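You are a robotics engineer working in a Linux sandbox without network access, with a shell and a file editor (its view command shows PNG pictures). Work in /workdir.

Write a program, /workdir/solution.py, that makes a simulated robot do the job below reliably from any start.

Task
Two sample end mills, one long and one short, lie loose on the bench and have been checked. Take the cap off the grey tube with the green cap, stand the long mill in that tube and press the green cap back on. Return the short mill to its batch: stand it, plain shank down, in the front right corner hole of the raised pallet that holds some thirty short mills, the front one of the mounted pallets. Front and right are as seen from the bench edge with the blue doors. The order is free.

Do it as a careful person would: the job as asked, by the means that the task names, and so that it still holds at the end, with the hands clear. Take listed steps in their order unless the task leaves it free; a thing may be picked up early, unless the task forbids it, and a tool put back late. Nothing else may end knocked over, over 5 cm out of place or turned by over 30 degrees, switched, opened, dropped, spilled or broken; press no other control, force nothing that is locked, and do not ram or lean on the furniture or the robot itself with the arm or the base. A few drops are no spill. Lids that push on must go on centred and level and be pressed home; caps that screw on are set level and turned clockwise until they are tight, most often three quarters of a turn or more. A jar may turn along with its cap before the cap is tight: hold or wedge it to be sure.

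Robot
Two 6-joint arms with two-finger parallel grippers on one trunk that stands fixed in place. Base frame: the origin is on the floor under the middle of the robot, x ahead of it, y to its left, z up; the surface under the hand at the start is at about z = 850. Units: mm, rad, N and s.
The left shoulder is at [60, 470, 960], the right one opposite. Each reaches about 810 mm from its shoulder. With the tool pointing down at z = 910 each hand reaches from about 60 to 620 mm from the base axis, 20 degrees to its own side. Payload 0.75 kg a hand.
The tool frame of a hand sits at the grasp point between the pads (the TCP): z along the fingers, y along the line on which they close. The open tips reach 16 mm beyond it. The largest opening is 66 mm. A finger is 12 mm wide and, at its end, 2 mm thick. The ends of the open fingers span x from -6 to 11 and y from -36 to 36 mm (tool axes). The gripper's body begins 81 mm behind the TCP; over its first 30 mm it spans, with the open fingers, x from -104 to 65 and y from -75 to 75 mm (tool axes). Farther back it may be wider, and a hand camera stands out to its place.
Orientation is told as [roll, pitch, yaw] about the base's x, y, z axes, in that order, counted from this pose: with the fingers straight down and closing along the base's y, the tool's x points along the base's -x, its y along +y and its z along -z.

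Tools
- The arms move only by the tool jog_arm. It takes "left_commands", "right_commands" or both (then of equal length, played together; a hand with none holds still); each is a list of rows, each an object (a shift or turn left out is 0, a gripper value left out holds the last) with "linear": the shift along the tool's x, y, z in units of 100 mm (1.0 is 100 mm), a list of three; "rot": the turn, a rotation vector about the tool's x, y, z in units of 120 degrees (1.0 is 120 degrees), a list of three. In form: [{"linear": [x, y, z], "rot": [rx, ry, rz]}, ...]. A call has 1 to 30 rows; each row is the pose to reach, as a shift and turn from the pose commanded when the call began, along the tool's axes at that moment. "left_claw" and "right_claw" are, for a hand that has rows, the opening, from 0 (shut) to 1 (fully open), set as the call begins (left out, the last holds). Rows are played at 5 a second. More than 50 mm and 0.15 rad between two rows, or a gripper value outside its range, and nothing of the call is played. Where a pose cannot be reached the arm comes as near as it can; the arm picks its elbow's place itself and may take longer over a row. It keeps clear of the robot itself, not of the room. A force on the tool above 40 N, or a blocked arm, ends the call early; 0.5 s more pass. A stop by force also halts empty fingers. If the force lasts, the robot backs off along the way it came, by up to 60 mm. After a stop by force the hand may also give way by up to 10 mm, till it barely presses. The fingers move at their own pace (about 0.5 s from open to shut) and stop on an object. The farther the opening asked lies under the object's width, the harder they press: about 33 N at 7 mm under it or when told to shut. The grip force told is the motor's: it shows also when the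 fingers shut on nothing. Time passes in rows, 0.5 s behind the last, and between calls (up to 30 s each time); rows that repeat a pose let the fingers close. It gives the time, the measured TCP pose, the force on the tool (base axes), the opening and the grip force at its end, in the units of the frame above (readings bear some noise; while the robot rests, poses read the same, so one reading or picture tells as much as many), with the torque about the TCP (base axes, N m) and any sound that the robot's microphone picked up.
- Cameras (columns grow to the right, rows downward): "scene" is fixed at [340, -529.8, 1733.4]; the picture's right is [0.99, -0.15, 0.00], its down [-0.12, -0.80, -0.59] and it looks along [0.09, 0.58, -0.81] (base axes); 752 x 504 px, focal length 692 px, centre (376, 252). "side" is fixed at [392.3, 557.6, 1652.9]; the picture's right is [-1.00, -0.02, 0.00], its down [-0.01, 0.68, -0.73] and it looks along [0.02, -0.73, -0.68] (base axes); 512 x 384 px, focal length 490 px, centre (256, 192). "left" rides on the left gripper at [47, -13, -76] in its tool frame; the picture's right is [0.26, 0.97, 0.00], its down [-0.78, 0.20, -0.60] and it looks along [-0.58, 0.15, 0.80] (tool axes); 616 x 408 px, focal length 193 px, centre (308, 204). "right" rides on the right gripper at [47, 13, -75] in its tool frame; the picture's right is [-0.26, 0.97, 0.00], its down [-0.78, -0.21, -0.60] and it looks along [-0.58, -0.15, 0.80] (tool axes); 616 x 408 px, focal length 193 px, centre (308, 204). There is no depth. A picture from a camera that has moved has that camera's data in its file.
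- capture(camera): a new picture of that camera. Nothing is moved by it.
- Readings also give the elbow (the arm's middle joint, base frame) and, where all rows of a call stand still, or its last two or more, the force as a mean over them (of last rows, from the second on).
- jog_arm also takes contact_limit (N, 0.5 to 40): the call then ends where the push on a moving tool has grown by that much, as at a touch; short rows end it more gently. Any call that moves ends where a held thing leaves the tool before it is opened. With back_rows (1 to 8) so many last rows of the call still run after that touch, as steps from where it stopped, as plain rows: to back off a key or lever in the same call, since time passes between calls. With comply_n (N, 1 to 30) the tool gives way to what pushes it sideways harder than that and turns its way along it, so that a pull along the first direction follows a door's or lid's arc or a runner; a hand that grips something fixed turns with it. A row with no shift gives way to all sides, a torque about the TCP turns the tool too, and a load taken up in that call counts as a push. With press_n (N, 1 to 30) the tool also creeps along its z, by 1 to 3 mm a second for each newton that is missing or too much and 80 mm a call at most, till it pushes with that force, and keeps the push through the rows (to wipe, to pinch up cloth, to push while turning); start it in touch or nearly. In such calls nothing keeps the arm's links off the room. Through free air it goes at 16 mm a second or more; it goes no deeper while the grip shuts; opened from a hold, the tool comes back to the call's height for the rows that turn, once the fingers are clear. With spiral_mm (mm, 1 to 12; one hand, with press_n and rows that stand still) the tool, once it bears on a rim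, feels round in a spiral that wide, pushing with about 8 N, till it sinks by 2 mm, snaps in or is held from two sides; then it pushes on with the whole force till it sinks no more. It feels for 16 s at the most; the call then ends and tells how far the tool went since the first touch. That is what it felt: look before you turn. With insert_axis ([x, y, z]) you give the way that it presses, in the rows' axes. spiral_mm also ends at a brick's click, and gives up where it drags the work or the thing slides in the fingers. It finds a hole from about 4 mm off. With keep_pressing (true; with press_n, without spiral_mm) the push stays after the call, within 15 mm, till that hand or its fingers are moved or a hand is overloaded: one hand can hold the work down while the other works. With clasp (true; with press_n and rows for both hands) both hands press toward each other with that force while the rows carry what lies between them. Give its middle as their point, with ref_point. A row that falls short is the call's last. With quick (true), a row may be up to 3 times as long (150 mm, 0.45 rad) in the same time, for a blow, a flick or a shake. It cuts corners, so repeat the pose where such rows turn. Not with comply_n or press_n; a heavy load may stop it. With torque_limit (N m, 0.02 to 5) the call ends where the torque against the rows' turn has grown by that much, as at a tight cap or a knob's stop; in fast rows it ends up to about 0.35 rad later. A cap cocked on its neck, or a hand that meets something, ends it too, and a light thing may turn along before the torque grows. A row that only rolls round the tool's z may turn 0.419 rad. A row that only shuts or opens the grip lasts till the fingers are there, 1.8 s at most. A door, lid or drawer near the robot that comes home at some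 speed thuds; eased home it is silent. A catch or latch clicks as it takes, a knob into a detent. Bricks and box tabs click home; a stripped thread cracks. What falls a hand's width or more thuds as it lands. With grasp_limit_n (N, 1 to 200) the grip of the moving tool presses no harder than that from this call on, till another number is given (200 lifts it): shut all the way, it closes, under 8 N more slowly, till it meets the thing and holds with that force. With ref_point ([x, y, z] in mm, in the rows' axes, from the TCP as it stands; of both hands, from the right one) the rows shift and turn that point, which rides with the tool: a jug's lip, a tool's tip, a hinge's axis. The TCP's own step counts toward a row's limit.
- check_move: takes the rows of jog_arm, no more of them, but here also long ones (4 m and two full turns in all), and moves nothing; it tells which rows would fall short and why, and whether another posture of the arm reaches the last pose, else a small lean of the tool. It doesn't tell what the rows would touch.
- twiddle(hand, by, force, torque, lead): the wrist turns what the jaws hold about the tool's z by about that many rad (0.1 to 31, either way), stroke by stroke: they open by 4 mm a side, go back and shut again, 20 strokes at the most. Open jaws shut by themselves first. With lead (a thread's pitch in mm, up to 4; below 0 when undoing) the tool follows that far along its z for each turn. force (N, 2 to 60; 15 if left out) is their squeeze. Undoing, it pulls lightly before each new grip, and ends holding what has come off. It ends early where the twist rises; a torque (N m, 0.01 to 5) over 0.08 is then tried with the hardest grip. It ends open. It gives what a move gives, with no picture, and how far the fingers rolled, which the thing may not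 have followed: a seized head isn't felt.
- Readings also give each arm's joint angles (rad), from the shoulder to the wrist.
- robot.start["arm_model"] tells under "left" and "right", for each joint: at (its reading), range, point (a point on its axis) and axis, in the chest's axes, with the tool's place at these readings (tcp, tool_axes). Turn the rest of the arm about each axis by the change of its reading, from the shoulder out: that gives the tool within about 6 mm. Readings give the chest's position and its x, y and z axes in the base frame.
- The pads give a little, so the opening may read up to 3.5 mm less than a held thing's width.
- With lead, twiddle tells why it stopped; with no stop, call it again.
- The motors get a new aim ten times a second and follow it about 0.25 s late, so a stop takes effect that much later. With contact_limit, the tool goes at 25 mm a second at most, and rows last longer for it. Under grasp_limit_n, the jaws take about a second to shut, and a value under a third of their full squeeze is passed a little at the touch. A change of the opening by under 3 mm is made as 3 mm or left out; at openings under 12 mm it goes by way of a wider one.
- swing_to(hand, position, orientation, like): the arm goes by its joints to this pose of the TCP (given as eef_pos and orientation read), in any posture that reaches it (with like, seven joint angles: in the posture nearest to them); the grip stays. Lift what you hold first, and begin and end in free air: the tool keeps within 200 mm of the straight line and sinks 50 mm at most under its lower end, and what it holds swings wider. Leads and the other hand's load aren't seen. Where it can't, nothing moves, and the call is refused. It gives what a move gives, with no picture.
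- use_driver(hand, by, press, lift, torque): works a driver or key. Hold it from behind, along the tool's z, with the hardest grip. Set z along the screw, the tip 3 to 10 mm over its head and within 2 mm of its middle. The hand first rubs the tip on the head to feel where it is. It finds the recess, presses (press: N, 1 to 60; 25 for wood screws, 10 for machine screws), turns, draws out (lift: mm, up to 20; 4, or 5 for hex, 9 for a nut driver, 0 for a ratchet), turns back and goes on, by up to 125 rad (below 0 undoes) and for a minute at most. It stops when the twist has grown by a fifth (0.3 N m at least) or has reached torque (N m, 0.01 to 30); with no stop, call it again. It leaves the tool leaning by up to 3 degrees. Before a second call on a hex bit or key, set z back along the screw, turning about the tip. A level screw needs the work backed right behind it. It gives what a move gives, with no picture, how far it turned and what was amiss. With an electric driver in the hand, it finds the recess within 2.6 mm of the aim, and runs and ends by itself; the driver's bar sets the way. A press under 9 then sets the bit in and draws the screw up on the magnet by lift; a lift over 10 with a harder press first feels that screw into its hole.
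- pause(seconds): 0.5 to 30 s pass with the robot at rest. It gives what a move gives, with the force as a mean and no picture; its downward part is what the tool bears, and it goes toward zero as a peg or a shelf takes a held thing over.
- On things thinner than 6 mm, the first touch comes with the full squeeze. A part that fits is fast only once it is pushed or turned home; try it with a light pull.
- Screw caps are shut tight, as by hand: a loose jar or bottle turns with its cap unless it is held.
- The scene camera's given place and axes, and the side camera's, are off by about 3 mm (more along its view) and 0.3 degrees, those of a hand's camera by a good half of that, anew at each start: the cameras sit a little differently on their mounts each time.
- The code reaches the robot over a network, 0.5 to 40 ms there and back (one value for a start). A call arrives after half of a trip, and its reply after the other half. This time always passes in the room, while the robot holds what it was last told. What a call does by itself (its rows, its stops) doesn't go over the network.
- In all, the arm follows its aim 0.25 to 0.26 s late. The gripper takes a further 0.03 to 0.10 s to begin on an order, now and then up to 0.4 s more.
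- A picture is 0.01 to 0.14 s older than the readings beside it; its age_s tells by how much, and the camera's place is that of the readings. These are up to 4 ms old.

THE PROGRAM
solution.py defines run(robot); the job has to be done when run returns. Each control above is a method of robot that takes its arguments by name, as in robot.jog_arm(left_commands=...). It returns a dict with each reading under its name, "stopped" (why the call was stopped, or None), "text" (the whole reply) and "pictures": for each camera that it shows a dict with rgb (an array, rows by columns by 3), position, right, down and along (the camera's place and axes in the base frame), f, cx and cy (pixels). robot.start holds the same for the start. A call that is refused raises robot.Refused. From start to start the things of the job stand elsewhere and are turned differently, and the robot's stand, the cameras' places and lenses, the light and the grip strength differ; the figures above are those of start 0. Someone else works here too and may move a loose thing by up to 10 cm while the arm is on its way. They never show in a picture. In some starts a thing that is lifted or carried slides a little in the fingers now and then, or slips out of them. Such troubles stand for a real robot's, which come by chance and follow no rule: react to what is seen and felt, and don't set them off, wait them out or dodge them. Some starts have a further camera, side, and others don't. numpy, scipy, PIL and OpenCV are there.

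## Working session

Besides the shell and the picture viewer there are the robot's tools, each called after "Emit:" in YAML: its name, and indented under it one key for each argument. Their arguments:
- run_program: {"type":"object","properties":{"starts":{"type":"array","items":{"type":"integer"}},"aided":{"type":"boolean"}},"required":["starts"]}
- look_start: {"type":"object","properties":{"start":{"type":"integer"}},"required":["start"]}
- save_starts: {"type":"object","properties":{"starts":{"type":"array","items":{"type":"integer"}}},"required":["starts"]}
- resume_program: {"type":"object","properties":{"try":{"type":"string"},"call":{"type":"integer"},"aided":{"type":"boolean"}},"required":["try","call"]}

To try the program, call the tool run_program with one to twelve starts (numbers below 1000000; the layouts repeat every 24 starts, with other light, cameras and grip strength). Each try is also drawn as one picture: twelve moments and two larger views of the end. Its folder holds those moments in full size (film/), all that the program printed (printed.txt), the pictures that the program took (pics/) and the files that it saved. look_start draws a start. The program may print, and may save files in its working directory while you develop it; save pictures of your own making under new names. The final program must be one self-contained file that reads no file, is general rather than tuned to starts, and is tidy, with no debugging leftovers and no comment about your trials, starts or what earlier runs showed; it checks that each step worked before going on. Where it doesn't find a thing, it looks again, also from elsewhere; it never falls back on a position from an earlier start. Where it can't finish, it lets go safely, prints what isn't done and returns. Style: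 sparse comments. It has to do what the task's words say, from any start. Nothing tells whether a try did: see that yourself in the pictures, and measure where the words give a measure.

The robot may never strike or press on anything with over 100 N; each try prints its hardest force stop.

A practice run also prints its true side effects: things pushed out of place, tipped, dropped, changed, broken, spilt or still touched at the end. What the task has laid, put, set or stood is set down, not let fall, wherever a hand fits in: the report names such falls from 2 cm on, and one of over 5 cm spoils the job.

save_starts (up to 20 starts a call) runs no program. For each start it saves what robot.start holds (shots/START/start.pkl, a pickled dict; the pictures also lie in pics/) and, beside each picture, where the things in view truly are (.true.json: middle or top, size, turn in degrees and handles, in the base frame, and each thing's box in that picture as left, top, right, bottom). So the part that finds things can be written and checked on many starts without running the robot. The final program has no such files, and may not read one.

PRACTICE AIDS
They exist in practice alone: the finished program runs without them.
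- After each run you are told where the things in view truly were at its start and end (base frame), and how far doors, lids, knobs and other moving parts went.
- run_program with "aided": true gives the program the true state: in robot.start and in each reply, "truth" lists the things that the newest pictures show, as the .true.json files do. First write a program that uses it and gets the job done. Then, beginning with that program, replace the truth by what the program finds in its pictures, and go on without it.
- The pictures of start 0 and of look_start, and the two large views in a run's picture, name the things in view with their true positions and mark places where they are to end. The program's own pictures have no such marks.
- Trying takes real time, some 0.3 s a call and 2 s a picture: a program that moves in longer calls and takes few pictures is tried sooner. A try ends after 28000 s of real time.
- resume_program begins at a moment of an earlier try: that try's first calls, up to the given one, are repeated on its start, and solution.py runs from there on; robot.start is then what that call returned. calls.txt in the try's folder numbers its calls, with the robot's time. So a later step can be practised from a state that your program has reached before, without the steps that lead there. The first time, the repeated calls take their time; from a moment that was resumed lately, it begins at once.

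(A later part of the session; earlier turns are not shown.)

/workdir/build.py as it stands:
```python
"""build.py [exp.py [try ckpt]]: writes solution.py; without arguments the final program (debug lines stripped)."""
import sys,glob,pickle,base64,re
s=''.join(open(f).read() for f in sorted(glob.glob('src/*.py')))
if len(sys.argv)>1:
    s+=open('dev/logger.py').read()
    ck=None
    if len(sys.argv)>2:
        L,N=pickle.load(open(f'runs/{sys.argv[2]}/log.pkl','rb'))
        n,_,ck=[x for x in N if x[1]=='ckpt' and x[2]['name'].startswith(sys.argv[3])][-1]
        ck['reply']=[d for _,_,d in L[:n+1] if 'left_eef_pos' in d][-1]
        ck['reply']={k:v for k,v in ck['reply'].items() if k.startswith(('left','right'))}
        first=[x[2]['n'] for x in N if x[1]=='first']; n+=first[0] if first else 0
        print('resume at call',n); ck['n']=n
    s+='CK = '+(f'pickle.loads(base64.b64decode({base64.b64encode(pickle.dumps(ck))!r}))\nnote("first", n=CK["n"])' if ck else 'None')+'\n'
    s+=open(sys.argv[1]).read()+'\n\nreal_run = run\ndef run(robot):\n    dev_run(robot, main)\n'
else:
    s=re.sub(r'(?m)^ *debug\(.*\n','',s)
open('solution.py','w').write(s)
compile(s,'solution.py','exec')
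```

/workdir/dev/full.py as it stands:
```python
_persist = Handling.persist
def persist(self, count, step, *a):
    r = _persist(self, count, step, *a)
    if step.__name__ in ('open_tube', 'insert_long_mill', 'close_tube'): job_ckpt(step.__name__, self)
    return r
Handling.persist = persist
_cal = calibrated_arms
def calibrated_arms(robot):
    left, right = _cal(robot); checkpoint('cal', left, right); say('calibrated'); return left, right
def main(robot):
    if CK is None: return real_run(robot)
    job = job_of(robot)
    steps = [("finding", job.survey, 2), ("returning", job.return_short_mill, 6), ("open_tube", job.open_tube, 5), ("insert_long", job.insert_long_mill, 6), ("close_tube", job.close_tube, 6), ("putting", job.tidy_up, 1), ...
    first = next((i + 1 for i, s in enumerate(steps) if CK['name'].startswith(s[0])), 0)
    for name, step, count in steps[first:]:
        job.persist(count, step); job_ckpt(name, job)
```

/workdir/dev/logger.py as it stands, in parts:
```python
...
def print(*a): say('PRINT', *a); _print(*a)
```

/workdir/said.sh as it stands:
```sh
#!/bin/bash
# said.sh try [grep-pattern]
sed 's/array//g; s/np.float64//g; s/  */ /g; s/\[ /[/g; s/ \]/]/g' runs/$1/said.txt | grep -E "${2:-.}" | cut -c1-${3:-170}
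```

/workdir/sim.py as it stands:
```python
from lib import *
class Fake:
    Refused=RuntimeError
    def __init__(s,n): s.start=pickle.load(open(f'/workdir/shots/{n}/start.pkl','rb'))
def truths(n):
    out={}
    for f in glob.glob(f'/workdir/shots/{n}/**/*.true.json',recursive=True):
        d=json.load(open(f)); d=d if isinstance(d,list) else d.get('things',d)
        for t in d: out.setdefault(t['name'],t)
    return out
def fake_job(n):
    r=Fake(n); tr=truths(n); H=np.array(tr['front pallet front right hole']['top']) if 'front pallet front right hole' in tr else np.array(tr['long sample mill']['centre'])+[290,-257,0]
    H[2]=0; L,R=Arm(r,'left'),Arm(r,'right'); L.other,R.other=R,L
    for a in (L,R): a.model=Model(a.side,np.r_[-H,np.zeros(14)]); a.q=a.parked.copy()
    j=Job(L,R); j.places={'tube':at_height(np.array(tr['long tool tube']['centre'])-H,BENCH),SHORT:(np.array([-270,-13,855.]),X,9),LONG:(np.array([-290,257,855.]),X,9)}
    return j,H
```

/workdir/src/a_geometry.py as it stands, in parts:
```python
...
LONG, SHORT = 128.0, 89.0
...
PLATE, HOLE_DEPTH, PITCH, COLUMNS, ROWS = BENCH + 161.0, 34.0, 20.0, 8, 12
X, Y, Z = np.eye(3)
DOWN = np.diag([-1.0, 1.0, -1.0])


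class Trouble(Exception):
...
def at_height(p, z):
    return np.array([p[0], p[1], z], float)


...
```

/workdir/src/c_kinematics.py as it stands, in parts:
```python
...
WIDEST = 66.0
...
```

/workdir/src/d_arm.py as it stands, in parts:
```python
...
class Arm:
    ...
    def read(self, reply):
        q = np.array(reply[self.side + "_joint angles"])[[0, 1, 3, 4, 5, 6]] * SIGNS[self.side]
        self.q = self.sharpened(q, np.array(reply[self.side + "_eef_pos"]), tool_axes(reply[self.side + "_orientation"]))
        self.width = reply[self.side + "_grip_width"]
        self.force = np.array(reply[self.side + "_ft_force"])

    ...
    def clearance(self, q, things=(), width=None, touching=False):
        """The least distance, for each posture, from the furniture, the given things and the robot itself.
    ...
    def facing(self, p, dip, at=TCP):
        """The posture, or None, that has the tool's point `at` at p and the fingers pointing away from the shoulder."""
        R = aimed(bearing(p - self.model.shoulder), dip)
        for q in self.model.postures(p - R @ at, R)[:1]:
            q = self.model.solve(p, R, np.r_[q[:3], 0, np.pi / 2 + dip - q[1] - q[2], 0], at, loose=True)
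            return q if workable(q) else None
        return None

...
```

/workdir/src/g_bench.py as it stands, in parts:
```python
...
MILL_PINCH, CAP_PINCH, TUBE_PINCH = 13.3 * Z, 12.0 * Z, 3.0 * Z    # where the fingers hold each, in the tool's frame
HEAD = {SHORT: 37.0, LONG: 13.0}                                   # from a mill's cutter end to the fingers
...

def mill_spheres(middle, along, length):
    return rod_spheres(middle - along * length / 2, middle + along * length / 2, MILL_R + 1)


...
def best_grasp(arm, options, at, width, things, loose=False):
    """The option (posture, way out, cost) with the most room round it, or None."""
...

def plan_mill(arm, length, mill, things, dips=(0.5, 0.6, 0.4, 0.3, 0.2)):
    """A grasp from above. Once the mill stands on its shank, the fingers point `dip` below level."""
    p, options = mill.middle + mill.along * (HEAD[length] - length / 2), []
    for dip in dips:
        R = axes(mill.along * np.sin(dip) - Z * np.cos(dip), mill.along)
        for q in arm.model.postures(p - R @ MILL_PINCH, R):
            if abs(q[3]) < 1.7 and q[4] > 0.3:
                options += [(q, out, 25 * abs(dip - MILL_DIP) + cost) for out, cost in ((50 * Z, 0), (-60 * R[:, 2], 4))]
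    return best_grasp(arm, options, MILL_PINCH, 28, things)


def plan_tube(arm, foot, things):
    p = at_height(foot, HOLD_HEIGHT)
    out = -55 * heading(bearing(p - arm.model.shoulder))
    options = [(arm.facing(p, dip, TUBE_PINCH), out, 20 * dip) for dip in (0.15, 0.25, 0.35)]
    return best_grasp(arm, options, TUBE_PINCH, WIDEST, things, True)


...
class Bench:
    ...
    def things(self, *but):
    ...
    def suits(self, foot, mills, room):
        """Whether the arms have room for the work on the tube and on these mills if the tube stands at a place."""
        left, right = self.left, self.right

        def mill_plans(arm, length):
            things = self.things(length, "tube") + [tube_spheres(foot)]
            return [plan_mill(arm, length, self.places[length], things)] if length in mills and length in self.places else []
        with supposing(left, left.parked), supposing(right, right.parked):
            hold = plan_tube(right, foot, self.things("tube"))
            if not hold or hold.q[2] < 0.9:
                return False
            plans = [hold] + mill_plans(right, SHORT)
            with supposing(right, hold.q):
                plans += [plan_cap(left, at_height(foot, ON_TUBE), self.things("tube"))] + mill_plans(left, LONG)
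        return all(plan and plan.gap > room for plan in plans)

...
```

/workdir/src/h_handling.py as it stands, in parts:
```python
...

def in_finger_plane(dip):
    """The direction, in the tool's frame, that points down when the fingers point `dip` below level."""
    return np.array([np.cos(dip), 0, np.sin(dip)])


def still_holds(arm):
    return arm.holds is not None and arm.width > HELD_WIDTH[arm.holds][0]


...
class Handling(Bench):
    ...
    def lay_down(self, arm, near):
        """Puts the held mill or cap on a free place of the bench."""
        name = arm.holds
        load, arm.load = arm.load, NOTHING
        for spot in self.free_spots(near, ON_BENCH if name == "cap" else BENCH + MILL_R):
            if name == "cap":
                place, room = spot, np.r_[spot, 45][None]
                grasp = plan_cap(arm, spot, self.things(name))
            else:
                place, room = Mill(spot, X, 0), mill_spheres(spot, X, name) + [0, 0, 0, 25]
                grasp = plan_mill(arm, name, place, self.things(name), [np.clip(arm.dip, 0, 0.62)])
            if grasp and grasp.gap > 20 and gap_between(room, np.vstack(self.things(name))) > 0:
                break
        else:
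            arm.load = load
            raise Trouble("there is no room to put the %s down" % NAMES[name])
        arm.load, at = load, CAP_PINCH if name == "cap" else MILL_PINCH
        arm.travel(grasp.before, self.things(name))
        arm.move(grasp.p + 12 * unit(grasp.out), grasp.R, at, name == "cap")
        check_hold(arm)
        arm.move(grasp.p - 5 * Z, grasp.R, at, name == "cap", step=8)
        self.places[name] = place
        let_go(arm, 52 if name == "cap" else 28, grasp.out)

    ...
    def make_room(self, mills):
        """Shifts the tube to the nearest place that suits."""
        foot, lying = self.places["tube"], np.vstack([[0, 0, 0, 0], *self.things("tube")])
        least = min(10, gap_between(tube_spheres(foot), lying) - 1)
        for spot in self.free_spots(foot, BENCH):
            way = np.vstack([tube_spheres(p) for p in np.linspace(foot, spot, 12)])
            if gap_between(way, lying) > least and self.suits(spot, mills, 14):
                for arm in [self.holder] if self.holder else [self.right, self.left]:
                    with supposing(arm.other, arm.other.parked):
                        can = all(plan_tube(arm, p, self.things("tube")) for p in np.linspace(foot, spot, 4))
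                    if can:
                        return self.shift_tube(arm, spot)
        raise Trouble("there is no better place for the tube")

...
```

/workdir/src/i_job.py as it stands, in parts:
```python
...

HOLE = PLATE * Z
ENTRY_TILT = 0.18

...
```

```bash
cd /workdir && python - <<'E'
p='/workdir/src/h_handling.py'; s=open(p).read()
a=s.index('def in_finger_plane'); b=s.index('def still_holds'); ifp=s[a:b]; s=s[:a]+s[b:]
s=s.replace('''                        can = all(plan_tube(arm, p, self.things("tube")) for p in np.linspace(foot, spot, 4))
                    if can:
''','''                        holds = [plan_tube(arm, p, self.things("tube")) for p in np.linspace(foot, spot, 4)]
                    if all(holds):
''')
s=s.replace('''                for arm in [self.holder] if self.holder else [self.right, self.left]:''','''                for arm in (self.right, self.left):''')
s=s.replace("[np.clip(arm.dip, 0, 0.62)])","np.clip(arm.dip, 0, 0.62))")
open(p,'w').write(s)
p='/workdir/src/g_bench.py'; s=open(p).read()
s=s.replace('def mill_spheres',ifp+'def mill_spheres',1)
s=s.replace('''def plan_mill(arm, length, mill, things, dips=(0.5, 0.6, 0.4, 0.3, 0.2)):
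    """A grasp from above. Once the mill stands on its shank, the fingers point `dip` below level."""
    p, options = mill.middle + mill.along * (HEAD[length] - length / 2), []
    for dip in dips:
''','''def at_ease(q):
    """Near full stretch the joints' friction reads as a large force and the arm is hard to steer."""
    return q is not None and q[2] > 0.85


def plan_mill(arm, length, mill, things, *dips):
    """A grasp from above. Once the mill stands on its shank, the fingers point `dip` below level."""
    p, options = mill.middle + mill.along * (HEAD[length] - length / 2), []
    dips = dips or [dip for dip in (0.5, 0.6, 0.4, 0.3, 0.2) if length == LONG or at_ease(
        arm.facing(HOLE + 30 * Z, dip, MILL_PINCH + (SHORT - HEAD[SHORT]) * in_finger_plane(dip)))]
    for dip in dips:
''')
s=s.replace('''    options = [(arm.facing(p, dip, TUBE_PINCH), out, 20 * dip) for dip in (0.15, 0.25, 0.35)]
    return best_grasp(arm, options, TUBE_PINCH, WIDEST, things, True)''','''    options = [(arm.facing(p, dip, TUBE_PINCH), out, 20 * dip) for dip in (0.15, 0.25, 0.35)]
    return best_grasp(arm, [option for option in options if at_ease(option[0])], TUBE_PINCH, WIDEST, things, True)''')
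s=s.replace("            if not hold or hold.q[2] < 0.9:\n","            if not hold:\n")
open(p,'w').write(s)
p='/workdir/src/i_job.py'; s=open(p).read()
s=s.replace("HOLE = PLATE * Z\n",""); open(p,'w').write(s)
p='/workdir/src/a_geometry.py'; s=open(p).read()
s=s.replace("DOWN = np.diag([-1.0, 1.0, -1.0])\n","DOWN = np.diag([-1.0, 1.0, -1.0])\nHOLE = PLATE * Z   # the mouth of the short mill's hole, in the pallet's frame\n"); open(p,'w').write(s)
E
sed -i 's/SHORT:(np.array(\[-270,-13,855.\]),X,9),LONG:(np.array(\[-290,257,855.\]),X,9)/SHORT:Mill(np.array([-270,-13,855.]),X,9),LONG:Mill(np.array([-290,257,855.]),X,9)/' sim.py
cat > t54.py <<'E'
from sim import *
np.set_printoptions(precision=2,suppress=True,linewidth=200)
for n in range(24):
    j,H=fake_job(n); R,L=j.right,j.left; t=time.time()
    g=plan_mill(R,SHORT,j.places[SHORT],j.things(SHORT)); s='short gap %.0f dip %.1f'%(g.gap,np.arccos(-g.R[2,2])) if g else 'short NONE'
    if g: del j.places[SHORT]
    h=plan_tube(R,j.places['tube'],j.things('tube')); s+=' hold '+('gap %.0f q2 %.2f'%(h.gap,h.q[2]) if h else 'NONE')
    ok=j.suits(j.places['tube'],(LONG,SHORT),6)
    if not ok:
        j.shift_tube=lambda arm,goal: (arm.side,goal[:2])
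        try: s+=' shift %s'%(j.make_room((LONG,SHORT)),)
        except Trouble as e: s+=' '+str(e)
    print(n,H[:2],j.places['tube'][:2],s,'%.1fs'%(time.time()-t))
E
python t54.py
```

```text
0 [ 631. -157.] [-178.  208.] short gap 33 dip 0.5 hold gap 30 q2 1.65 0.1s
1 [581. -57.] [-161.   84.] short gap 33 dip 0.5 hold gap 30 q2 1.84 0.1s
2 [ 631. -157.] [-236.   91.] short gap 33 dip 0.5 hold gap 30 q2 2.21 0.1s
3 [ 631. -107.] [-235.  127.] short gap 33 dip 0.5 hold gap 30 q2 1.92 0.1s
4 [ 631. -107.] [-264.   46.] short gap 17 dip 0.6 hold gap 30 q2 2.26 0.1s
5 [631. -57.] [-298.  158.] short gap 33 dip 0.5 hold gap 30 q2 1.75 0.1s
6 [631. -57.] [-170.  132.] short gap 33 dip 0.5 hold gap 30 q2 1.53 0.1s
7 [ 681. -107.] [-297.   90.] short gap 6 dip 0.2 hold gap 30 q2 2.08 0.1s
8 [ 581. -157.] [-269.   96.] short gap 29 dip 0.5 hold gap 30 q2 2.38 0.1s
9 [ 631. -107.] [-307.  136.] short gap 33 dip 0.5 hold gap 30 q2 2.05 0.1s
10 [ 681. -107.] [-231.  124.] short gap 36 dip 0.4 hold gap 30 q2 1.79 0.1s
11 [ 631. -107.] [-111.  108.] short gap 33 dip 0.5 hold gap 30 q2 1.62 0.1s
12 [ 631. -107.] [-203.  109.] short gap 33 dip 0.5 hold gap 30 q2 1.90 0.1s
13 [ 681. -107.] [-110.  235.] short gap 36 dip 0.4 hold NONE shift ('left', array([-210.,  210.])) 0.5s
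14 [ 681. -107.] [-160.  162.] short gap 36 dip 0.4 hold gap 30 q2 1.41 0.1s
15 [ 581. -107.] [-125.   29.] short gap 33 dip 0.5 hold gap 30 q2 2.08 0.1s
16 [ 581. -107.] [-303.  109.] short gap 25 dip 0.5 hold gap 30 q2 2.23 0.1s
17 [631. -57.] [-188.  230.] short gap 33 dip 0.5 hold gap 30 q2 1.08 0.1s
18 [ 681. -107.] [-156.  230.] short gap 36 dip 0.4 hold gap 30 q2 1.04 0.1s
19 [631. -57.] [-120.  182.] short gap 33 dip 0.5 hold gap 30 q2 1.09 0.1s
20 [ 581. -107.] [-317.  178.] short gap 33 dip 0.5 hold gap 30 q2 1.99 shift ('right', array([-300.,  150.])) 0.2s
21 [ 631. -157.] [-216.  129.] short gap 33 dip 0.5 hold gap 30 q2 2.04 0.1s
22 [ 631. -107.] [-110.  120.] short gap 33 dip 0.5 hold gap 30 q2 1.58 0.1s
23 [ 631. -107.] [-190.   40.] short gap 33 dip 0.5 hold gap 30 q2 2.09 0.1s
```

```bash
cd /workdir && python build.py dev/full.py
```

```text
(no output)
```

Emit:
run_program:
  starts: [13,7,3,9,10,11,14,15]
  aided: true

```text
start 13: the program ran to its end; ended at 458 s after 395 calls; force stops 0; side effects: none; picture: runs/023_start13/film.png
truly, at the start (base frame, mm): long tool tube middle [571.0, 128.0, 917.0], turned 144.0 degrees; long sample mill middle [391.0, 150.0, 855.0], turned -90.0 degrees; tube top [571.0, 128.0, 854.0], turned 144.0 degrees; short sample mill middle [411.0, -120.0, 855.0], turned -90.0 degrees; front pallet front right hole top [681.0, -107.0, 977.0], turned -90.0 degrees; tube cap middle [400.0, 650.0, 940.0], turned -90.0 degrees; tube cap middle [400.0, 570.0, 940.0], turned -90.0 degrees; short tool tube middle [400.0, 650.0, 897.0], turned -90.0 degrees; short tool tube middle [400.0, 570.0, 897.0], turned -90.0 degrees; air valve middle [409.0, 925.0, 1000.0], turned to 90.0 degrees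 (shut 0.0, open 90.0); axis carriage middle [604.0, 710.0, 1313.0], slid to 0.0 (shut 0.0, open 490.0)
truly, at the end (base frame, mm): long tool tube middle [570.0, 128.0, 917.0], turned 145.0 degrees; long sample mill middle [570.0, 126.0, 918.0], turned 54.0 degrees; tube top [570.0, 128.0, 854.0], turned 145.0 degrees; short sample mill middle [682.0, -107.0, 1021.0], turned 104.0 degrees; front pallet front right hole top [681.0, -106.0, 977.0], turned -90.0 degrees; tube cap middle [400.0, 570.0, 940.0], turned -90.0 degrees; short tool tube middle [400.0, 570.0, 897.0], turned -90.0 degrees; tube cap middle [400.0, 650.0, 940.0], turned -90.0 degrees; short tool tube middle [400.0, 650.0, 897.0], turned -90.0 degrees; tube cap middle [570.0, 128.0, 980.0], turned 145.0 degrees; axis carriage middle [604.0, 710.0, 1313.0], slid to 0.0 (shut 0.0, open 490.0); measure key middle [660.0, 330.0, 889.0], slid to -0.0 (shut 0.0, open 4.0)
truly, parts that move: air valve turns from 0 (shut) to 90 (open) degrees: 90 at the start, 90 to 90 on the way, 90 at the end; axis carriage slides from 0 (shut) to 490 (open) mm: 0 at the start, 0 to 0 on the way, 0 at the end; measure key slides from 0 (shut) to 4 (open) mm: -0 at the start, -0 to -0 on the way, -0 at the end; pulse key slides from 0 (shut) to 4 (open) mm: -0 at the start, -0 to -0 on the way, -0 at the end; gauge probe slides from 0 (shut) to 80 (open) mm: 0 at the start, 0 to 0 on the way, 0 at the end

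start 7: the program ran to its end; ended at 576 s after 499 calls; force stops 1, the hardest at 40 N; side effects: none; picture: runs/023_start7/film.png
truly, at the start (base frame, mm): long tool tube middle [384.0, -17.0, 917.0], turned -22.0 degrees; long sample mill middle [391.0, 150.0, 855.0], turned -90.0 degrees; tube top [384.0, -17.0, 854.0], turned -22.0 degrees; short sample mill middle [410.0, -120.0, 855.0], turned -90.0 degrees; front pallet front right hole top [681.0, -107.0, 977.0], turned -90.0 degrees; tube cap middle [384.0, -17.0, 980.0], turned -22.0 degrees; short end mill middle [681.0, -47.0, 1021.0], turned 157.0 degrees; short end mill middle [681.0, -27.0, 1021.0], turned -108.0 degrees; short end mill middle [681.0, -7.0, 1021.0], turned 136.0 degrees
truly, at the end (base frame, mm): long tool tube middle [385.0, -15.0, 917.0], turned -23.0 degrees; long sample mill middle [383.0, -20.0, 918.0], turned 49.0 degrees; tube top [385.0, -15.0, 854.0], turned -23.0 degrees; short sample mill middle [682.0, -106.0, 1021.0], turned -47.0 degrees; front pallet front right hole top [681.0, -107.0, 977.0], turned -90.0 degrees; tube cap middle [400.0, 570.0, 940.0], turned -90.0 degrees; short tool tube middle [400.0, 570.0, 897.0], turned -90.0 degrees; tube cap middle [400.0, 650.0, 940.0], turned -90.0 degrees; short tool tube middle [400.0, 650.0, 897.0], turned -90.0 degrees; measure key middle [660.0, 330.0, 889.0], slid to -0.0 (shut 0.0, open 4.0); tube cap middle [385.0, -15.0, 980.0], turned -19.0 degrees
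truly, parts that move: measure key slides from 0 (shut) to 4 (open) mm: -0 at the start, -0 to -0 on the way, -0 at the end; pulse key slides from 0 (shut) to 4 (open) mm: -0 at the start, -0 to -0 on the way, -0 at the end; gauge probe slides from 0 (shut) to 80 (open) mm: 0 at the start, 0 to 0 on the way, 0 at the end
the short mill is not where it was
the right arm was stopped on its way: it found no way there; nothing moved
the right arm was stopped: stopped in row 8 (right hand): the held thing left the tool; the commanded pose is now the measured one
the right arm was stopped on its way: it found no way there; nothing moved
the right arm was stopped on its way: stopped (right hand): the force on the tool passed its limit at 40 N (the readings are from after the stop); the commanded pose is now the measured one

start 3: the program ran to its end; ended at 364 s after 325 calls; force stops 0; side effects: none; picture: runs/023_start3/film.png
truly, at the start (base frame, mm): long tool tube middle [396.0, 20.0, 917.0], turned -120.0 degrees; long sample mill middle [341.0, 150.0, 855.0], turned -90.0 degrees; tube top [396.0, 20.0, 854.0], turned -120.0 degrees; short sample mill middle [360.0, -120.0, 855.0], turned -90.0 degrees; front pallet front right hole top [631.0, -107.0, 977.0], turned -90.0 degrees; tube cap middle [396.0, 20.0, 980.0], turned -120.0 degrees; short end mill middle [631.0, -47.0, 1021.0], turned 157.0 degrees; short end mill middle [631.0, -27.0, 1021.0], turned -108.0 degrees; short end mill middle [631.0, -7.0, 1021.0], turned 136.0 degrees; short end mill middle [651.0, -46.0, 1021.0], turned -174.0 degrees; short end mill middle [651.0, -27.0, 1021.0], turned 79.0 degrees; short end mill middle [651.0, -7.0, 1021.0], turned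 82.0 degrees; short end mill middle [671.0, -47.0, 1021.0], turned -128.0 degrees; short end mill middle [671.0, -27.0, 1021.0], turned 44.0 degrees; short end mill middle [671.0, -7.0, 1021.0], turned 147.0 degrees; short end mill middle [691.0, -67.0, 1021.0], turned 159.0 degrees
truly, at the end (base frame, mm): long tool tube middle [395.0, 18.0, 917.0], turned -121.0 degrees; long sample mill middle [397.0, 16.0, 918.0], turned 27.0 degrees; tube top [395.0, 18.0, 854.0], turned -121.0 degrees; short sample mill middle [631.0, -107.0, 1021.0], turned 129.0 degrees; front pallet front right hole top [631.0, -107.0, 977.0], turned -90.0 degrees; measure key middle [610.0, 330.0, 889.0], slid to -0.0 (shut 0.0, open 4.0); gauge probe middle [666.0, 346.0, 897.0], slid to 0.0 (shut 0.0, open 80.0); tube cap middle [395.0, 18.0, 980.0], turned -120.0 degrees; tool pallet middle [650.0, -340.0, 870.0], turned -90.0 degrees
truly, parts that move: measure key slides from 0 (shut) to 4 (open) mm: -0 at the start, -0 to -0 on the way, -0 at the end; gauge probe slides from 0 (shut) to 80 (open) mm: 0 at the start, 0 to 0 on the way, 0 at the end

start 9: the program ran to its end; ended at 403 s after 362 calls; force stops 0; side effects: none; picture: runs/023_start9/film.png
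truly, at the start (base frame, mm): long tool tube middle [324.0, 29.0, 917.0], turned -66.0 degrees; long sample mill middle [341.0, 150.0, 855.0], turned -90.0 degrees; tube top [324.0, 29.0, 854.0], turned -66.0 degrees; short sample mill middle [361.0, -120.0, 855.0], turned -90.0 degrees; front pallet front right hole top [631.0, -107.0, 977.0], turned -90.0 degrees; tube cap middle [324.0, 29.0, 980.0], turned -66.0 degrees; short end mill middle [631.0, -46.0, 1021.0], turned 157.0 degrees; short end mill middle [631.0, -27.0, 1021.0], turned -108.0 degrees; short end mill middle [631.0, -7.0, 1021.0], turned 136.0 degrees; short end mill middle [651.0, -46.0, 1021.0], turned -174.0 degrees; short end mill middle [651.0, -27.0, 1021.0], turned 79.0 degrees; short end mill middle [651.0, -6.0, 1021.0], turned 82.0 degrees; short end mill middle [671.0, -46.0, 1021.0], turned -128.0 degrees; short end mill middle [671.0, -26.0, 1021.0], turned 44.0 degrees; short end mill middle [671.0, -7.0, 1021.0], turned 147.0 degrees; short end mill middle [691.0, -67.0, 1021.0], turned 159.0 degrees
truly, at the end (base frame, mm): long tool tube middle [319.0, 26.0, 917.0], turned -66.0 degrees; long sample mill middle [324.0, 27.0, 918.0], turned 29.0 degrees; tube top [319.0, 26.0, 854.0], turned -66.0 degrees; short sample mill middle [632.0, -106.0, 1021.0], turned 123.0 degrees; front pallet front right hole top [631.0, -106.0, 977.0], turned -90.0 degrees; tube cap middle [350.0, 570.0, 940.0], turned -90.0 degrees; short tool tube middle [350.0, 570.0, 897.0], turned -90.0 degrees; short tool tube middle [350.0, 650.0, 897.0], turned -90.0 degrees; measure key middle [610.0, 330.0, 889.0], slid to -0.0 (shut 0.0, open 4.0); gauge probe middle [666.0, 346.0, 897.0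], slid to 0.0 (shut 0.0, open 80.0); tube cap middle [319.0, 26.0, 980.0], turned -67.0 degrees; tool pallet middle [650.0, -340.0, 870.0], turned -90.0 degrees; pulse key middle [596.0, -675.0, 909.0], slid to -0.0 (shut 0.0, open 4.0)
truly, parts that move: measure key slides from 0 (shut) to 4 (open) mm: -0 at the start, -0 to -0 on the way, -0 at the end; gauge probe slides from 0 (shut) to 80 (open) mm: 0 at the start, 0 to 0 on the way, 0 at the end; axis carriage slides from 0 (shut) to 490 (open) mm: 0 at the start, 0 to 0 on the way, 0 at the end; pulse key slides from 0 (shut) to 4 (open) mm: -0 at the start, -0 to -0 on the way, -0 at the end
the right arm was stopped on its way: it found no way there; nothing moved

start 10: the program ran to its end; ended at 347 s after 304 calls; force stops 0; side effects: none; picture: runs/023_start10/film.png
truly, at the start (base frame, mm): long tool tube middle [450.0, 17.0, 917.0], turned -41.0 degrees; long sample mill middle [391.0, 150.0, 855.0], turned -90.0 degrees; tube top [450.0, 17.0, 854.0], turned -41.0 degrees; short sample mill middle [410.0, -120.0, 855.0], turned -90.0 degrees; front pallet front right hole top [681.0, -107.0, 977.0], turned -90.0 degrees; tube cap middle [450.0, 17.0, 980.0], turned -41.0 degrees; short end mill middle [681.0, -7.0, 1021.0], turned 136.0 degrees
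truly, at the end (base frame, mm): long tool tube middle [449.0, 16.0, 917.0], turned -40.0 degrees; long sample mill middle [452.0, 16.0, 918.0], turned 51.0 degrees; tube top [449.0, 16.0, 854.0], turned -40.0 degrees; short sample mill middle [682.0, -107.0, 1021.0], turned 114.0 degrees; front pallet front right hole top [681.0, -107.0, 977.0], turned -90.0 degrees; tube cap middle [400.0, 570.0, 940.0], turned -90.0 degrees; short tool tube middle [400.0, 570.0, 897.0], turned -90.0 degrees; tube cap middle [400.0, 650.0, 940.0], turned -90.0 degrees; short tool tube middle [400.0, 650.0, 897.0], turned -90.0 degrees; measure key middle [660.0, 330.0, 889.0], slid to -0.0 (shut 0.0, open 4.0)
truly, parts that move: measure key slides from 0 (shut) to 4 (open) mm: -0 at the start, -0 to -0 on the way, -0 at the end; gauge probe slides from 0 (shut) to 80 (open) mm: 0 at the start, 0 to 0 on the way, 0 at the end

start 11: the program ran to its end; ended at 666 s after 591 calls; force stops 0; side effects: none; picture: runs/023_start11/film.png
truly, at the start (base frame, mm): long tool tube middle [520.0, 1.0, 917.0], turned 145.0 degrees; long sample mill middle [341.0, 150.0, 855.0], turned -90.0 degrees; tube top [520.0, 1.0, 854.0], turned 145.0 degrees; short sample mill middle [361.0, -120.0, 855.0], turned -90.0 degrees; front pallet front right hole top [631.0, -107.0, 977.0], turned -90.0 degrees; tube cap middle [520.0, 1.0, 980.0], turned 145.0 degrees; short end mill middle [631.0, -7.0, 1021.0], turned 136.0 degrees; short end mill middle [631.0, -27.0, 1021.0], turned -108.0 degrees; short end mill middle [631.0, -46.0, 1021.0], turned 157.0 degrees; short end mill middle [651.0, -6.0, 1021.0], turned 82.0 degrees; short end mill middle [651.0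, -27.0, 1021.0], turned 79.0 degrees; short end mill middle [651.0, -46.0, 1021.0], turned -174.0 degrees; short end mill middle [671.0, -7.0, 1021.0], turned 147.0 degrees; short end mill middle [671.0, -26.0, 1021.0], turned 44.0 degrees; short end mill middle [671.0, -46.0, 1021.0], turned -128.0 degrees; short end mill middle [691.0, -7.0, 1021.0], turned 86.0 degrees
truly, at the end (base frame, mm): long tool tube middle [524.0, 1.0, 917.0], turned 144.0 degrees; long sample mill middle [522.0, -1.0, 918.0], turned 145.0 degrees; tube top [524.0, 1.0, 854.0], turned 144.0 degrees; short sample mill middle [631.0, -106.0, 1021.0], turned -135.0 degrees; front pallet front right hole top [631.0, -106.0, 977.0], turned -90.0 degrees; tube cap middle [350.0, 570.0, 940.0], turned -90.0 degrees; short tool tube middle [350.0, 570.0, 897.0], turned -90.0 degrees; tube cap middle [350.0, 650.0, 940.0], turned -90.0 degrees; short tool tube middle [350.0, 650.0, 897.0], turned -90.0 degrees; axis carriage middle [554.0, 710.0, 1313.0], slid to 0.0 (shut 0.0, open 490.0); measure key middle [610.0, 330.0, 889.0], slid to -0.0 (shut 0.0, open 4.0); tube cap middle [391.0, 162.0, 857.0], turned 144.0 degrees; gauge probe middle [666.0, 346.0, 897.0], slid to 0.0 (shut 0.0, open 80.0); tool pallet middle [650.0, -340.0, 870.0], turned -90.0 degrees
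truly, parts that move: measure key slides from 0 (shut) to 4 (open) mm: -0 at the start, -0 to -0 on the way, -0 at the end; gauge probe slides from 0 (shut) to 80 (open) mm: 0 at the start, 0 to 0 on the way, 0 at the end; axis carriage slides from 0 (shut) to 490 (open) mm: 0 at the start, 0 to 0 on the way, 0 at the end
the short mill is not where it was
the left arm was stopped: stopped in row 7 (left hand): the held thing left the tool; the commanded pose is now the measured one
out of the left arm's reach
out of the left arm's reach
out of the left arm's reach
out of the left arm's reach
out of the left arm's reach
out of the left arm's reach
out of the left arm's reach
Not done: packing the long mill, since out of the left arm's reach.

start 14: the program ran to its end; ended at 605 s after 520 calls; force stops 6, the hardest at 40 N; side effects: none; picture: runs/023_start14/film.png
truly, at the start (base frame, mm): long tool tube middle [521.0, 55.0, 917.0], turned 105.0 degrees; long sample mill middle [391.0, 150.0, 855.0], turned -90.0 degrees; tube top [521.0, 55.0, 854.0], turned 105.0 degrees; short sample mill middle [410.0, -120.0, 855.0], turned -90.0 degrees; front pallet front right hole top [681.0, -107.0, 977.0], turned -90.0 degrees; tube cap middle [521.0, 55.0, 980.0], turned 105.0 degrees; short end mill middle [681.0, -47.0, 1021.0], turned 157.0 degrees; short end mill middle [681.0, -7.0, 1021.0], turned 136.0 degrees; short end mill middle [681.0, -27.0, 1021.0], turned -108.0 degrees
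truly, at the end (base frame, mm): long tool tube middle [513.0, 56.0, 917.0], turned 108.0 degrees; long sample mill middle [515.0, 56.0, 918.0], turned 48.0 degrees; tube top [513.0, 56.0, 854.0], turned 108.0 degrees; short sample mill middle [681.0, -107.0, 1021.0], turned 132.0 degrees; front pallet front right hole top [681.0, -107.0, 977.0], turned -90.0 degrees; tube cap middle [400.0, 570.0, 940.0], turned -90.0 degrees; short tool tube middle [400.0, 570.0, 897.0], turned -90.0 degrees; tube cap middle [400.0, 650.0, 940.0], turned -90.0 degrees; short tool tube middle [400.0, 650.0, 897.0], turned -90.0 degrees; tube cap middle [444.0, 162.0, 857.0], turned 116.0 degrees; measure key middle [660.0, 330.0, 889.0], slid to -0.0 (shut 0.0, open 4.0)
truly, parts that move: measure key slides from 0 (shut) to 4 (open) mm: -0 at the start, -0 to -0 on the way, -0 at the end; pulse key slides from 0 (shut) to 4 (open) mm: -0 at the start, -0 to -0 on the way, -0 at the end; gauge probe slides from 0 (shut) to 80 (open) mm: 0 at the start, 0 to 0 on the way, 0 at the end
the left arm was stopped: stopped in row 5 (left hand): the force on the tool passed its limit at 40 N (the readings are from after the stop); the commanded pose is now the measured one
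the left arm was stopped: stopped in row 4 (left hand): the force on the tool passed its limit at 40 N (the readings are from after the stop); the commanded pose is now the measured one
the left arm was stopped: stopped in row 4 (left hand): the force on the tool passed its limit at 40 N (the readings are from after the stop); the commanded pose is now the measured one
the left arm was stopped on its way: it found no way there; nothing moved
the left arm was stopped: stopped in row 5 (left hand): the force on the tool passed its limit at 40 N (the readings are from after the stop); the commanded pose is now the measured one
the left arm was stopped: stopped in row 3 (left hand): the force on the tool passed its limit at 40 N (the readings are from after the stop); the commanded pose is now the measured one
the left arm was stopped: stopped in row 3 (left hand): the force on the tool passed its limit at 40 N (the readings are from after the stop); the commanded pose is now the measured one
Not done: packing the long mill, since the left arm was stopped: stopped in row 3 (left hand): the force on the tool passed its limit at 40 N (the readings are from after the stop); the commanded pose is now the measured one.

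start 15: the program ran to its end; ended at 592 s after 510 calls; force stops 0; side effects: none; picture: runs/023_start15/film.png
truly, at the start (base frame, mm): long tool tube middle [456.0, -78.0, 917.0], turned 87.0 degrees; long sample mill middle [291.0, 150.0, 855.0], turned -90.0 degrees; tube top [456.0, -78.0, 854.0], turned 87.0 degrees; short sample mill middle [310.0, -120.0, 855.0], turned -90.0 degrees; front pallet front right hole top [581.0, -107.0, 977.0], turned -90.0 degrees; tube cap middle [300.0, 570.0, 940.0], turned -90.0 degrees; tube cap middle [456.0, -78.0, 980.0], turned 87.0 degrees; tube cap middle [300.0, 650.0, 940.0], turned -90.0 degrees; short tool tube middle [300.0, 570.0, 897.0], turned -90.0 degrees; short tool tube middle [300.0, 650.0, 897.0], turned -90.0 degrees; short end mill middle [581.0, -47.0, 1021.0], turned 157.0 degrees; short end mill middle [581.0, -27.0, 1021.0], turned -108.0 degrees; short end mill middle [601.0, -46.0, 1021.0], turned -174.0 degrees; short end mill middle [581.0, -7.0, 1021.0], turned 136.0 degrees; short end mill middle [601.0, -27.0, 1021.0], turned 79.0 degrees; short end mill middle [621.0, -47.0, 1021.0], turned -128.0 degrees
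truly, at the end (base frame, mm): long tool tube middle [456.0, -81.0, 917.0], turned 84.0 degrees; long sample mill middle [456.0, -83.0, 918.0], turned 25.0 degrees; tube top [456.0, -81.0, 854.0], turned 84.0 degrees; short sample mill middle [582.0, -108.0, 1021.0], turned 133.0 degrees; front pallet front right hole top [581.0, -107.0, 977.0], turned -90.0 degrees; tube cap middle [300.0, 570.0, 940.0], turned -90.0 degrees; short tool tube middle [300.0, 570.0, 897.0], turned -90.0 degrees; tube cap middle [300.0, 650.0, 940.0], turned -90.0 degrees; measure key middle [560.0, 330.0, 889.0], slid to -0.0 (shut 0.0, open 4.0); short tool tube middle [300.0, 650.0, 897.0], turned -90.0 degrees; gauge probe middle [616.0, 346.0, 897.0], slid to 0.0 (shut 0.0, open 80.0); tool pallet middle [600.0, -340.0, 870.0], turned -90.0 degrees; tube cap middle [341.0, 163.0, 857.0], turned 86.0 degrees; pulse key middle [546.0, -675.0, 909.0], slid to -0.0 (shut 0.0, open 4.0)
truly, parts that move: measure key slides from 0 (shut) to 4 (open) mm: -0 at the start, -0 to -0 on the way, -0 at the end; gauge probe slides from 0 (shut) to 80 (open) mm: 0 at the start, 0 to 0 on the way, 0 at the end; pulse key slides from 0 (shut) to 4 (open) mm: -0 at the start, -0 to -0 on the way, -0 at the end
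out of the left arm's reach
out of the left arm's reach
out of the left arm's reach
out of the left arm's reach
out of the left arm's reach
out of the left arm's reach
out of the left arm's reach
Not done: packing the long mill, since out of the left arm's reach.
```

```bash
cd /workdir
./said.sh 023_start7 "PRINT|done" 150; ./said.sh 023_start9 "PRINT|done" 150; ./said.sh 023_start14 "PRINT|done" 110; ./said.sh 023_start11 "PRINT|done" 110 | head -6; cat > t55.py <<'E'
from sim import *
np.set_printoptions(precision=2,suppress=True,linewidth=200)
for n in range(24):
    j,H=fake_job(n); R,L=j.right,j.left; rim=at_height(j.places['tube'],984); tip=CAP_PINCH+9.5*in_finger_plane(.9)
    f=lambda q:'None' if q is None else '%.2f/%.2f'%(q[2],q[4])
    h=plan_tube(R,j.places['tube'],j.things('tube')); R.q=h.q if h else R.q; R.width=28
    q=L.facing(rim-3*Z,.6,tip)
    print(n,j.places['tube'][:2],'cap hover',f(L.facing(rim+28*Z,.9,tip)),'nod+',f(L.facing(rim+11*Z,1.2,tip)),'nod-',f(q),'gap %.0f'%L.clearance(q,(),32),'mill',f(L.facing(rim+30*Z,.5,MILL_PINCH+115*in_finger_plane(.5))))
E
python t55.py
```

```text
[138] done finding the things
[154] PRINT the short mill is not where it was
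[173] PRINT the right arm was stopped on its way: it found no way there; nothing moved
[224] PRINT the right arm was stopped: stopped in row 8 (right hand): the held thing left the tool; the commanded pose is now the measured one
[240] PRINT the right arm was stopped on its way: it found no way there; nothing moved
[295] PRINT the right arm was stopped on its way: stopped (right hand): the force on the tool passed its limit at 40 N (the readings are from after th
[346] done returning the short mill
[481] done packing the long mill
[490] done putting the tube back
[497] done withdrawing the hands
[152] done finding the things
[192] done returning the short mill
[212] PRINT the right arm was stopped on its way: it found no way there; nothing moved
[350] done packing the long mill
[350] done putting the tube back
[361] done withdrawing the hands
[131] done finding the things
[176] done returning the short mill
[311] PRINT the left arm was stopped: stopped in row 5 (left hand): the force on the tool passed its limit at 
[349] PRINT the left arm was stopped: stopped in row 4 (left hand): the force on the tool passed its limit at 
[387] PRINT the left arm was stopped: stopped in row 4 (left hand): the force on the tool passed its limit at 
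[420] PRINT the left arm was stopped on its way: it found no way there; nothing moved
[458] PRINT the left arm was stopped: stopped in row 5 (left hand): the force on the tool passed its limit at 
[497] PRINT the left arm was stopped: stopped in row 3 (left hand): the force on the tool passed its limit at 
[508] PRINT the left arm was stopped: stopped in row 3 (left hand): the force on the tool passed its limit at 
[510] PRINT Not done: packing the long mill, since the left arm was stopped: stopped in row 3 (left hand): the
[510] done packing the long mill
[510] done putting the tube back
[519] done withdrawing the hands
[163] done finding the things
[178] PRINT the short mill is not where it was
[224] done returning the short mill
[296] PRINT the left arm was stopped: stopped in row 7 (left hand): the held thing left the tool; the commande
[379] PRINT out of the left arm's reach
[418] PRINT out of the left arm's reach
0 [-178.  208.] cap hover 1.41/0.76 nod+ 1.01/1.24 nod- 1.79/0.16 gap 31 mill 1.55/0.43
1 [-161.   84.] cap hover 1.43/0.76 nod+ 1.04/1.23 nod- 1.80/0.15 gap 27 mill 1.56/0.42
2 [-236.   91.] cap hover 1.06/0.89 nod+ None nod- 1.52/0.25 gap 27 mill 1.27/0.51
3 [-235.  127.] cap hover 1.47/0.74 nod+ 1.11/1.20 nod- 1.84/0.14 gap 27 mill 1.60/0.42
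4 [-264.   46.] cap hover 1.19/0.84 nod+ 0.64/1.40 nod- 1.61/0.22 gap 31 mill 1.36/0.48
5 [-298.  158.] cap hover 1.90/0.64 nod+ 1.64/1.03 nod- 2.23/0.06 gap 31 mill 1.96/0.39
6 [-170.  132.] cap hover 1.47/0.74 nod+ 1.10/1.20 nod- 1.84/0.14 gap 31 mill 1.60/0.42
7 [-297.   90.] cap hover 1.35/0.78 nod+ 0.93/1.27 nod- 1.74/0.17 gap 31 mill 1.50/0.44
8 [-269.   96.] cap hover 1.34/0.79 nod+ 0.91/1.28 nod- 1.73/0.17 gap 27 mill 1.49/0.44
9 [-307.  136.] cap hover 1.69/0.68 nod+ 1.38/1.10 nod- 2.03/0.09 gap 31 mill 1.78/0.39
10 [-231.  124.] cap hover 1.28/0.80 nod+ 0.82/1.32 nod- 1.68/0.19 gap 31 mill 1.44/0.45
11 [-111.  108.] cap hover 0.86/0.97 nod+ None nod- 1.38/0.30 gap 30 mill 1.12/0.56
12 [-203.  109.] cap hover 1.30/0.80 nod+ 0.84/1.31 nod- 1.69/0.19 gap 27 mill 1.45/0.45
13 [-110.  235.] cap hover 1.18/0.84 nod+ 0.62/1.41 nod- 1.60/0.22 gap 55 mill 1.36/0.48
14 [-160.  162.] cap hover 1.14/0.86 nod+ 0.53/1.45 nod- 1.58/0.23 gap 30 mill 1.33/0.49
15 [-125.   29.] cap hover 0.65/1.06 nod+ None nod- 1.27/0.35 gap 31 mill 0.99/0.61
16 [-303.  109.] cap hover 1.68/0.68 nod+ 1.37/1.10 nod- 2.02/0.09 gap 32 mill 1.78/0.39
17 [-188.  230.] cap hover 1.81/0.66 nod+ 1.53/1.06 nod- 2.14/0.07 gap 31 mill 1.88/0.38
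18 [-156.  230.] cap hover 1.38/0.77 nod+ 0.97/1.25 nod- 1.76/0.16 gap 27 mill 1.52/0.43
19 [-120.  182.] cap hover 1.44/0.75 nod+ 1.06/1.22 nod- 1.81/0.15 gap 29 mill 1.57/0.42
20 [-317.  178.] cap hover 1.94/0.64 nod+ 1.69/1.02 nod- 2.27/0.05 gap 32 mill 2.00/0.39
21 [-216.  129.] cap hover 1.20/0.84 nod+ 0.66/1.39 nod- 1.62/0.21 gap 31 mill 1.37/0.47
22 [-110.  120.] cap hover 0.93/0.94 nod+ None nod- 1.43/0.29 gap 30 mill 1.17/0.54
23 [-190.   40.] cap hover 0.85/0.98 nod+ None nod- 1.37/0.31 gap 27 mill 1.11/0.56
```

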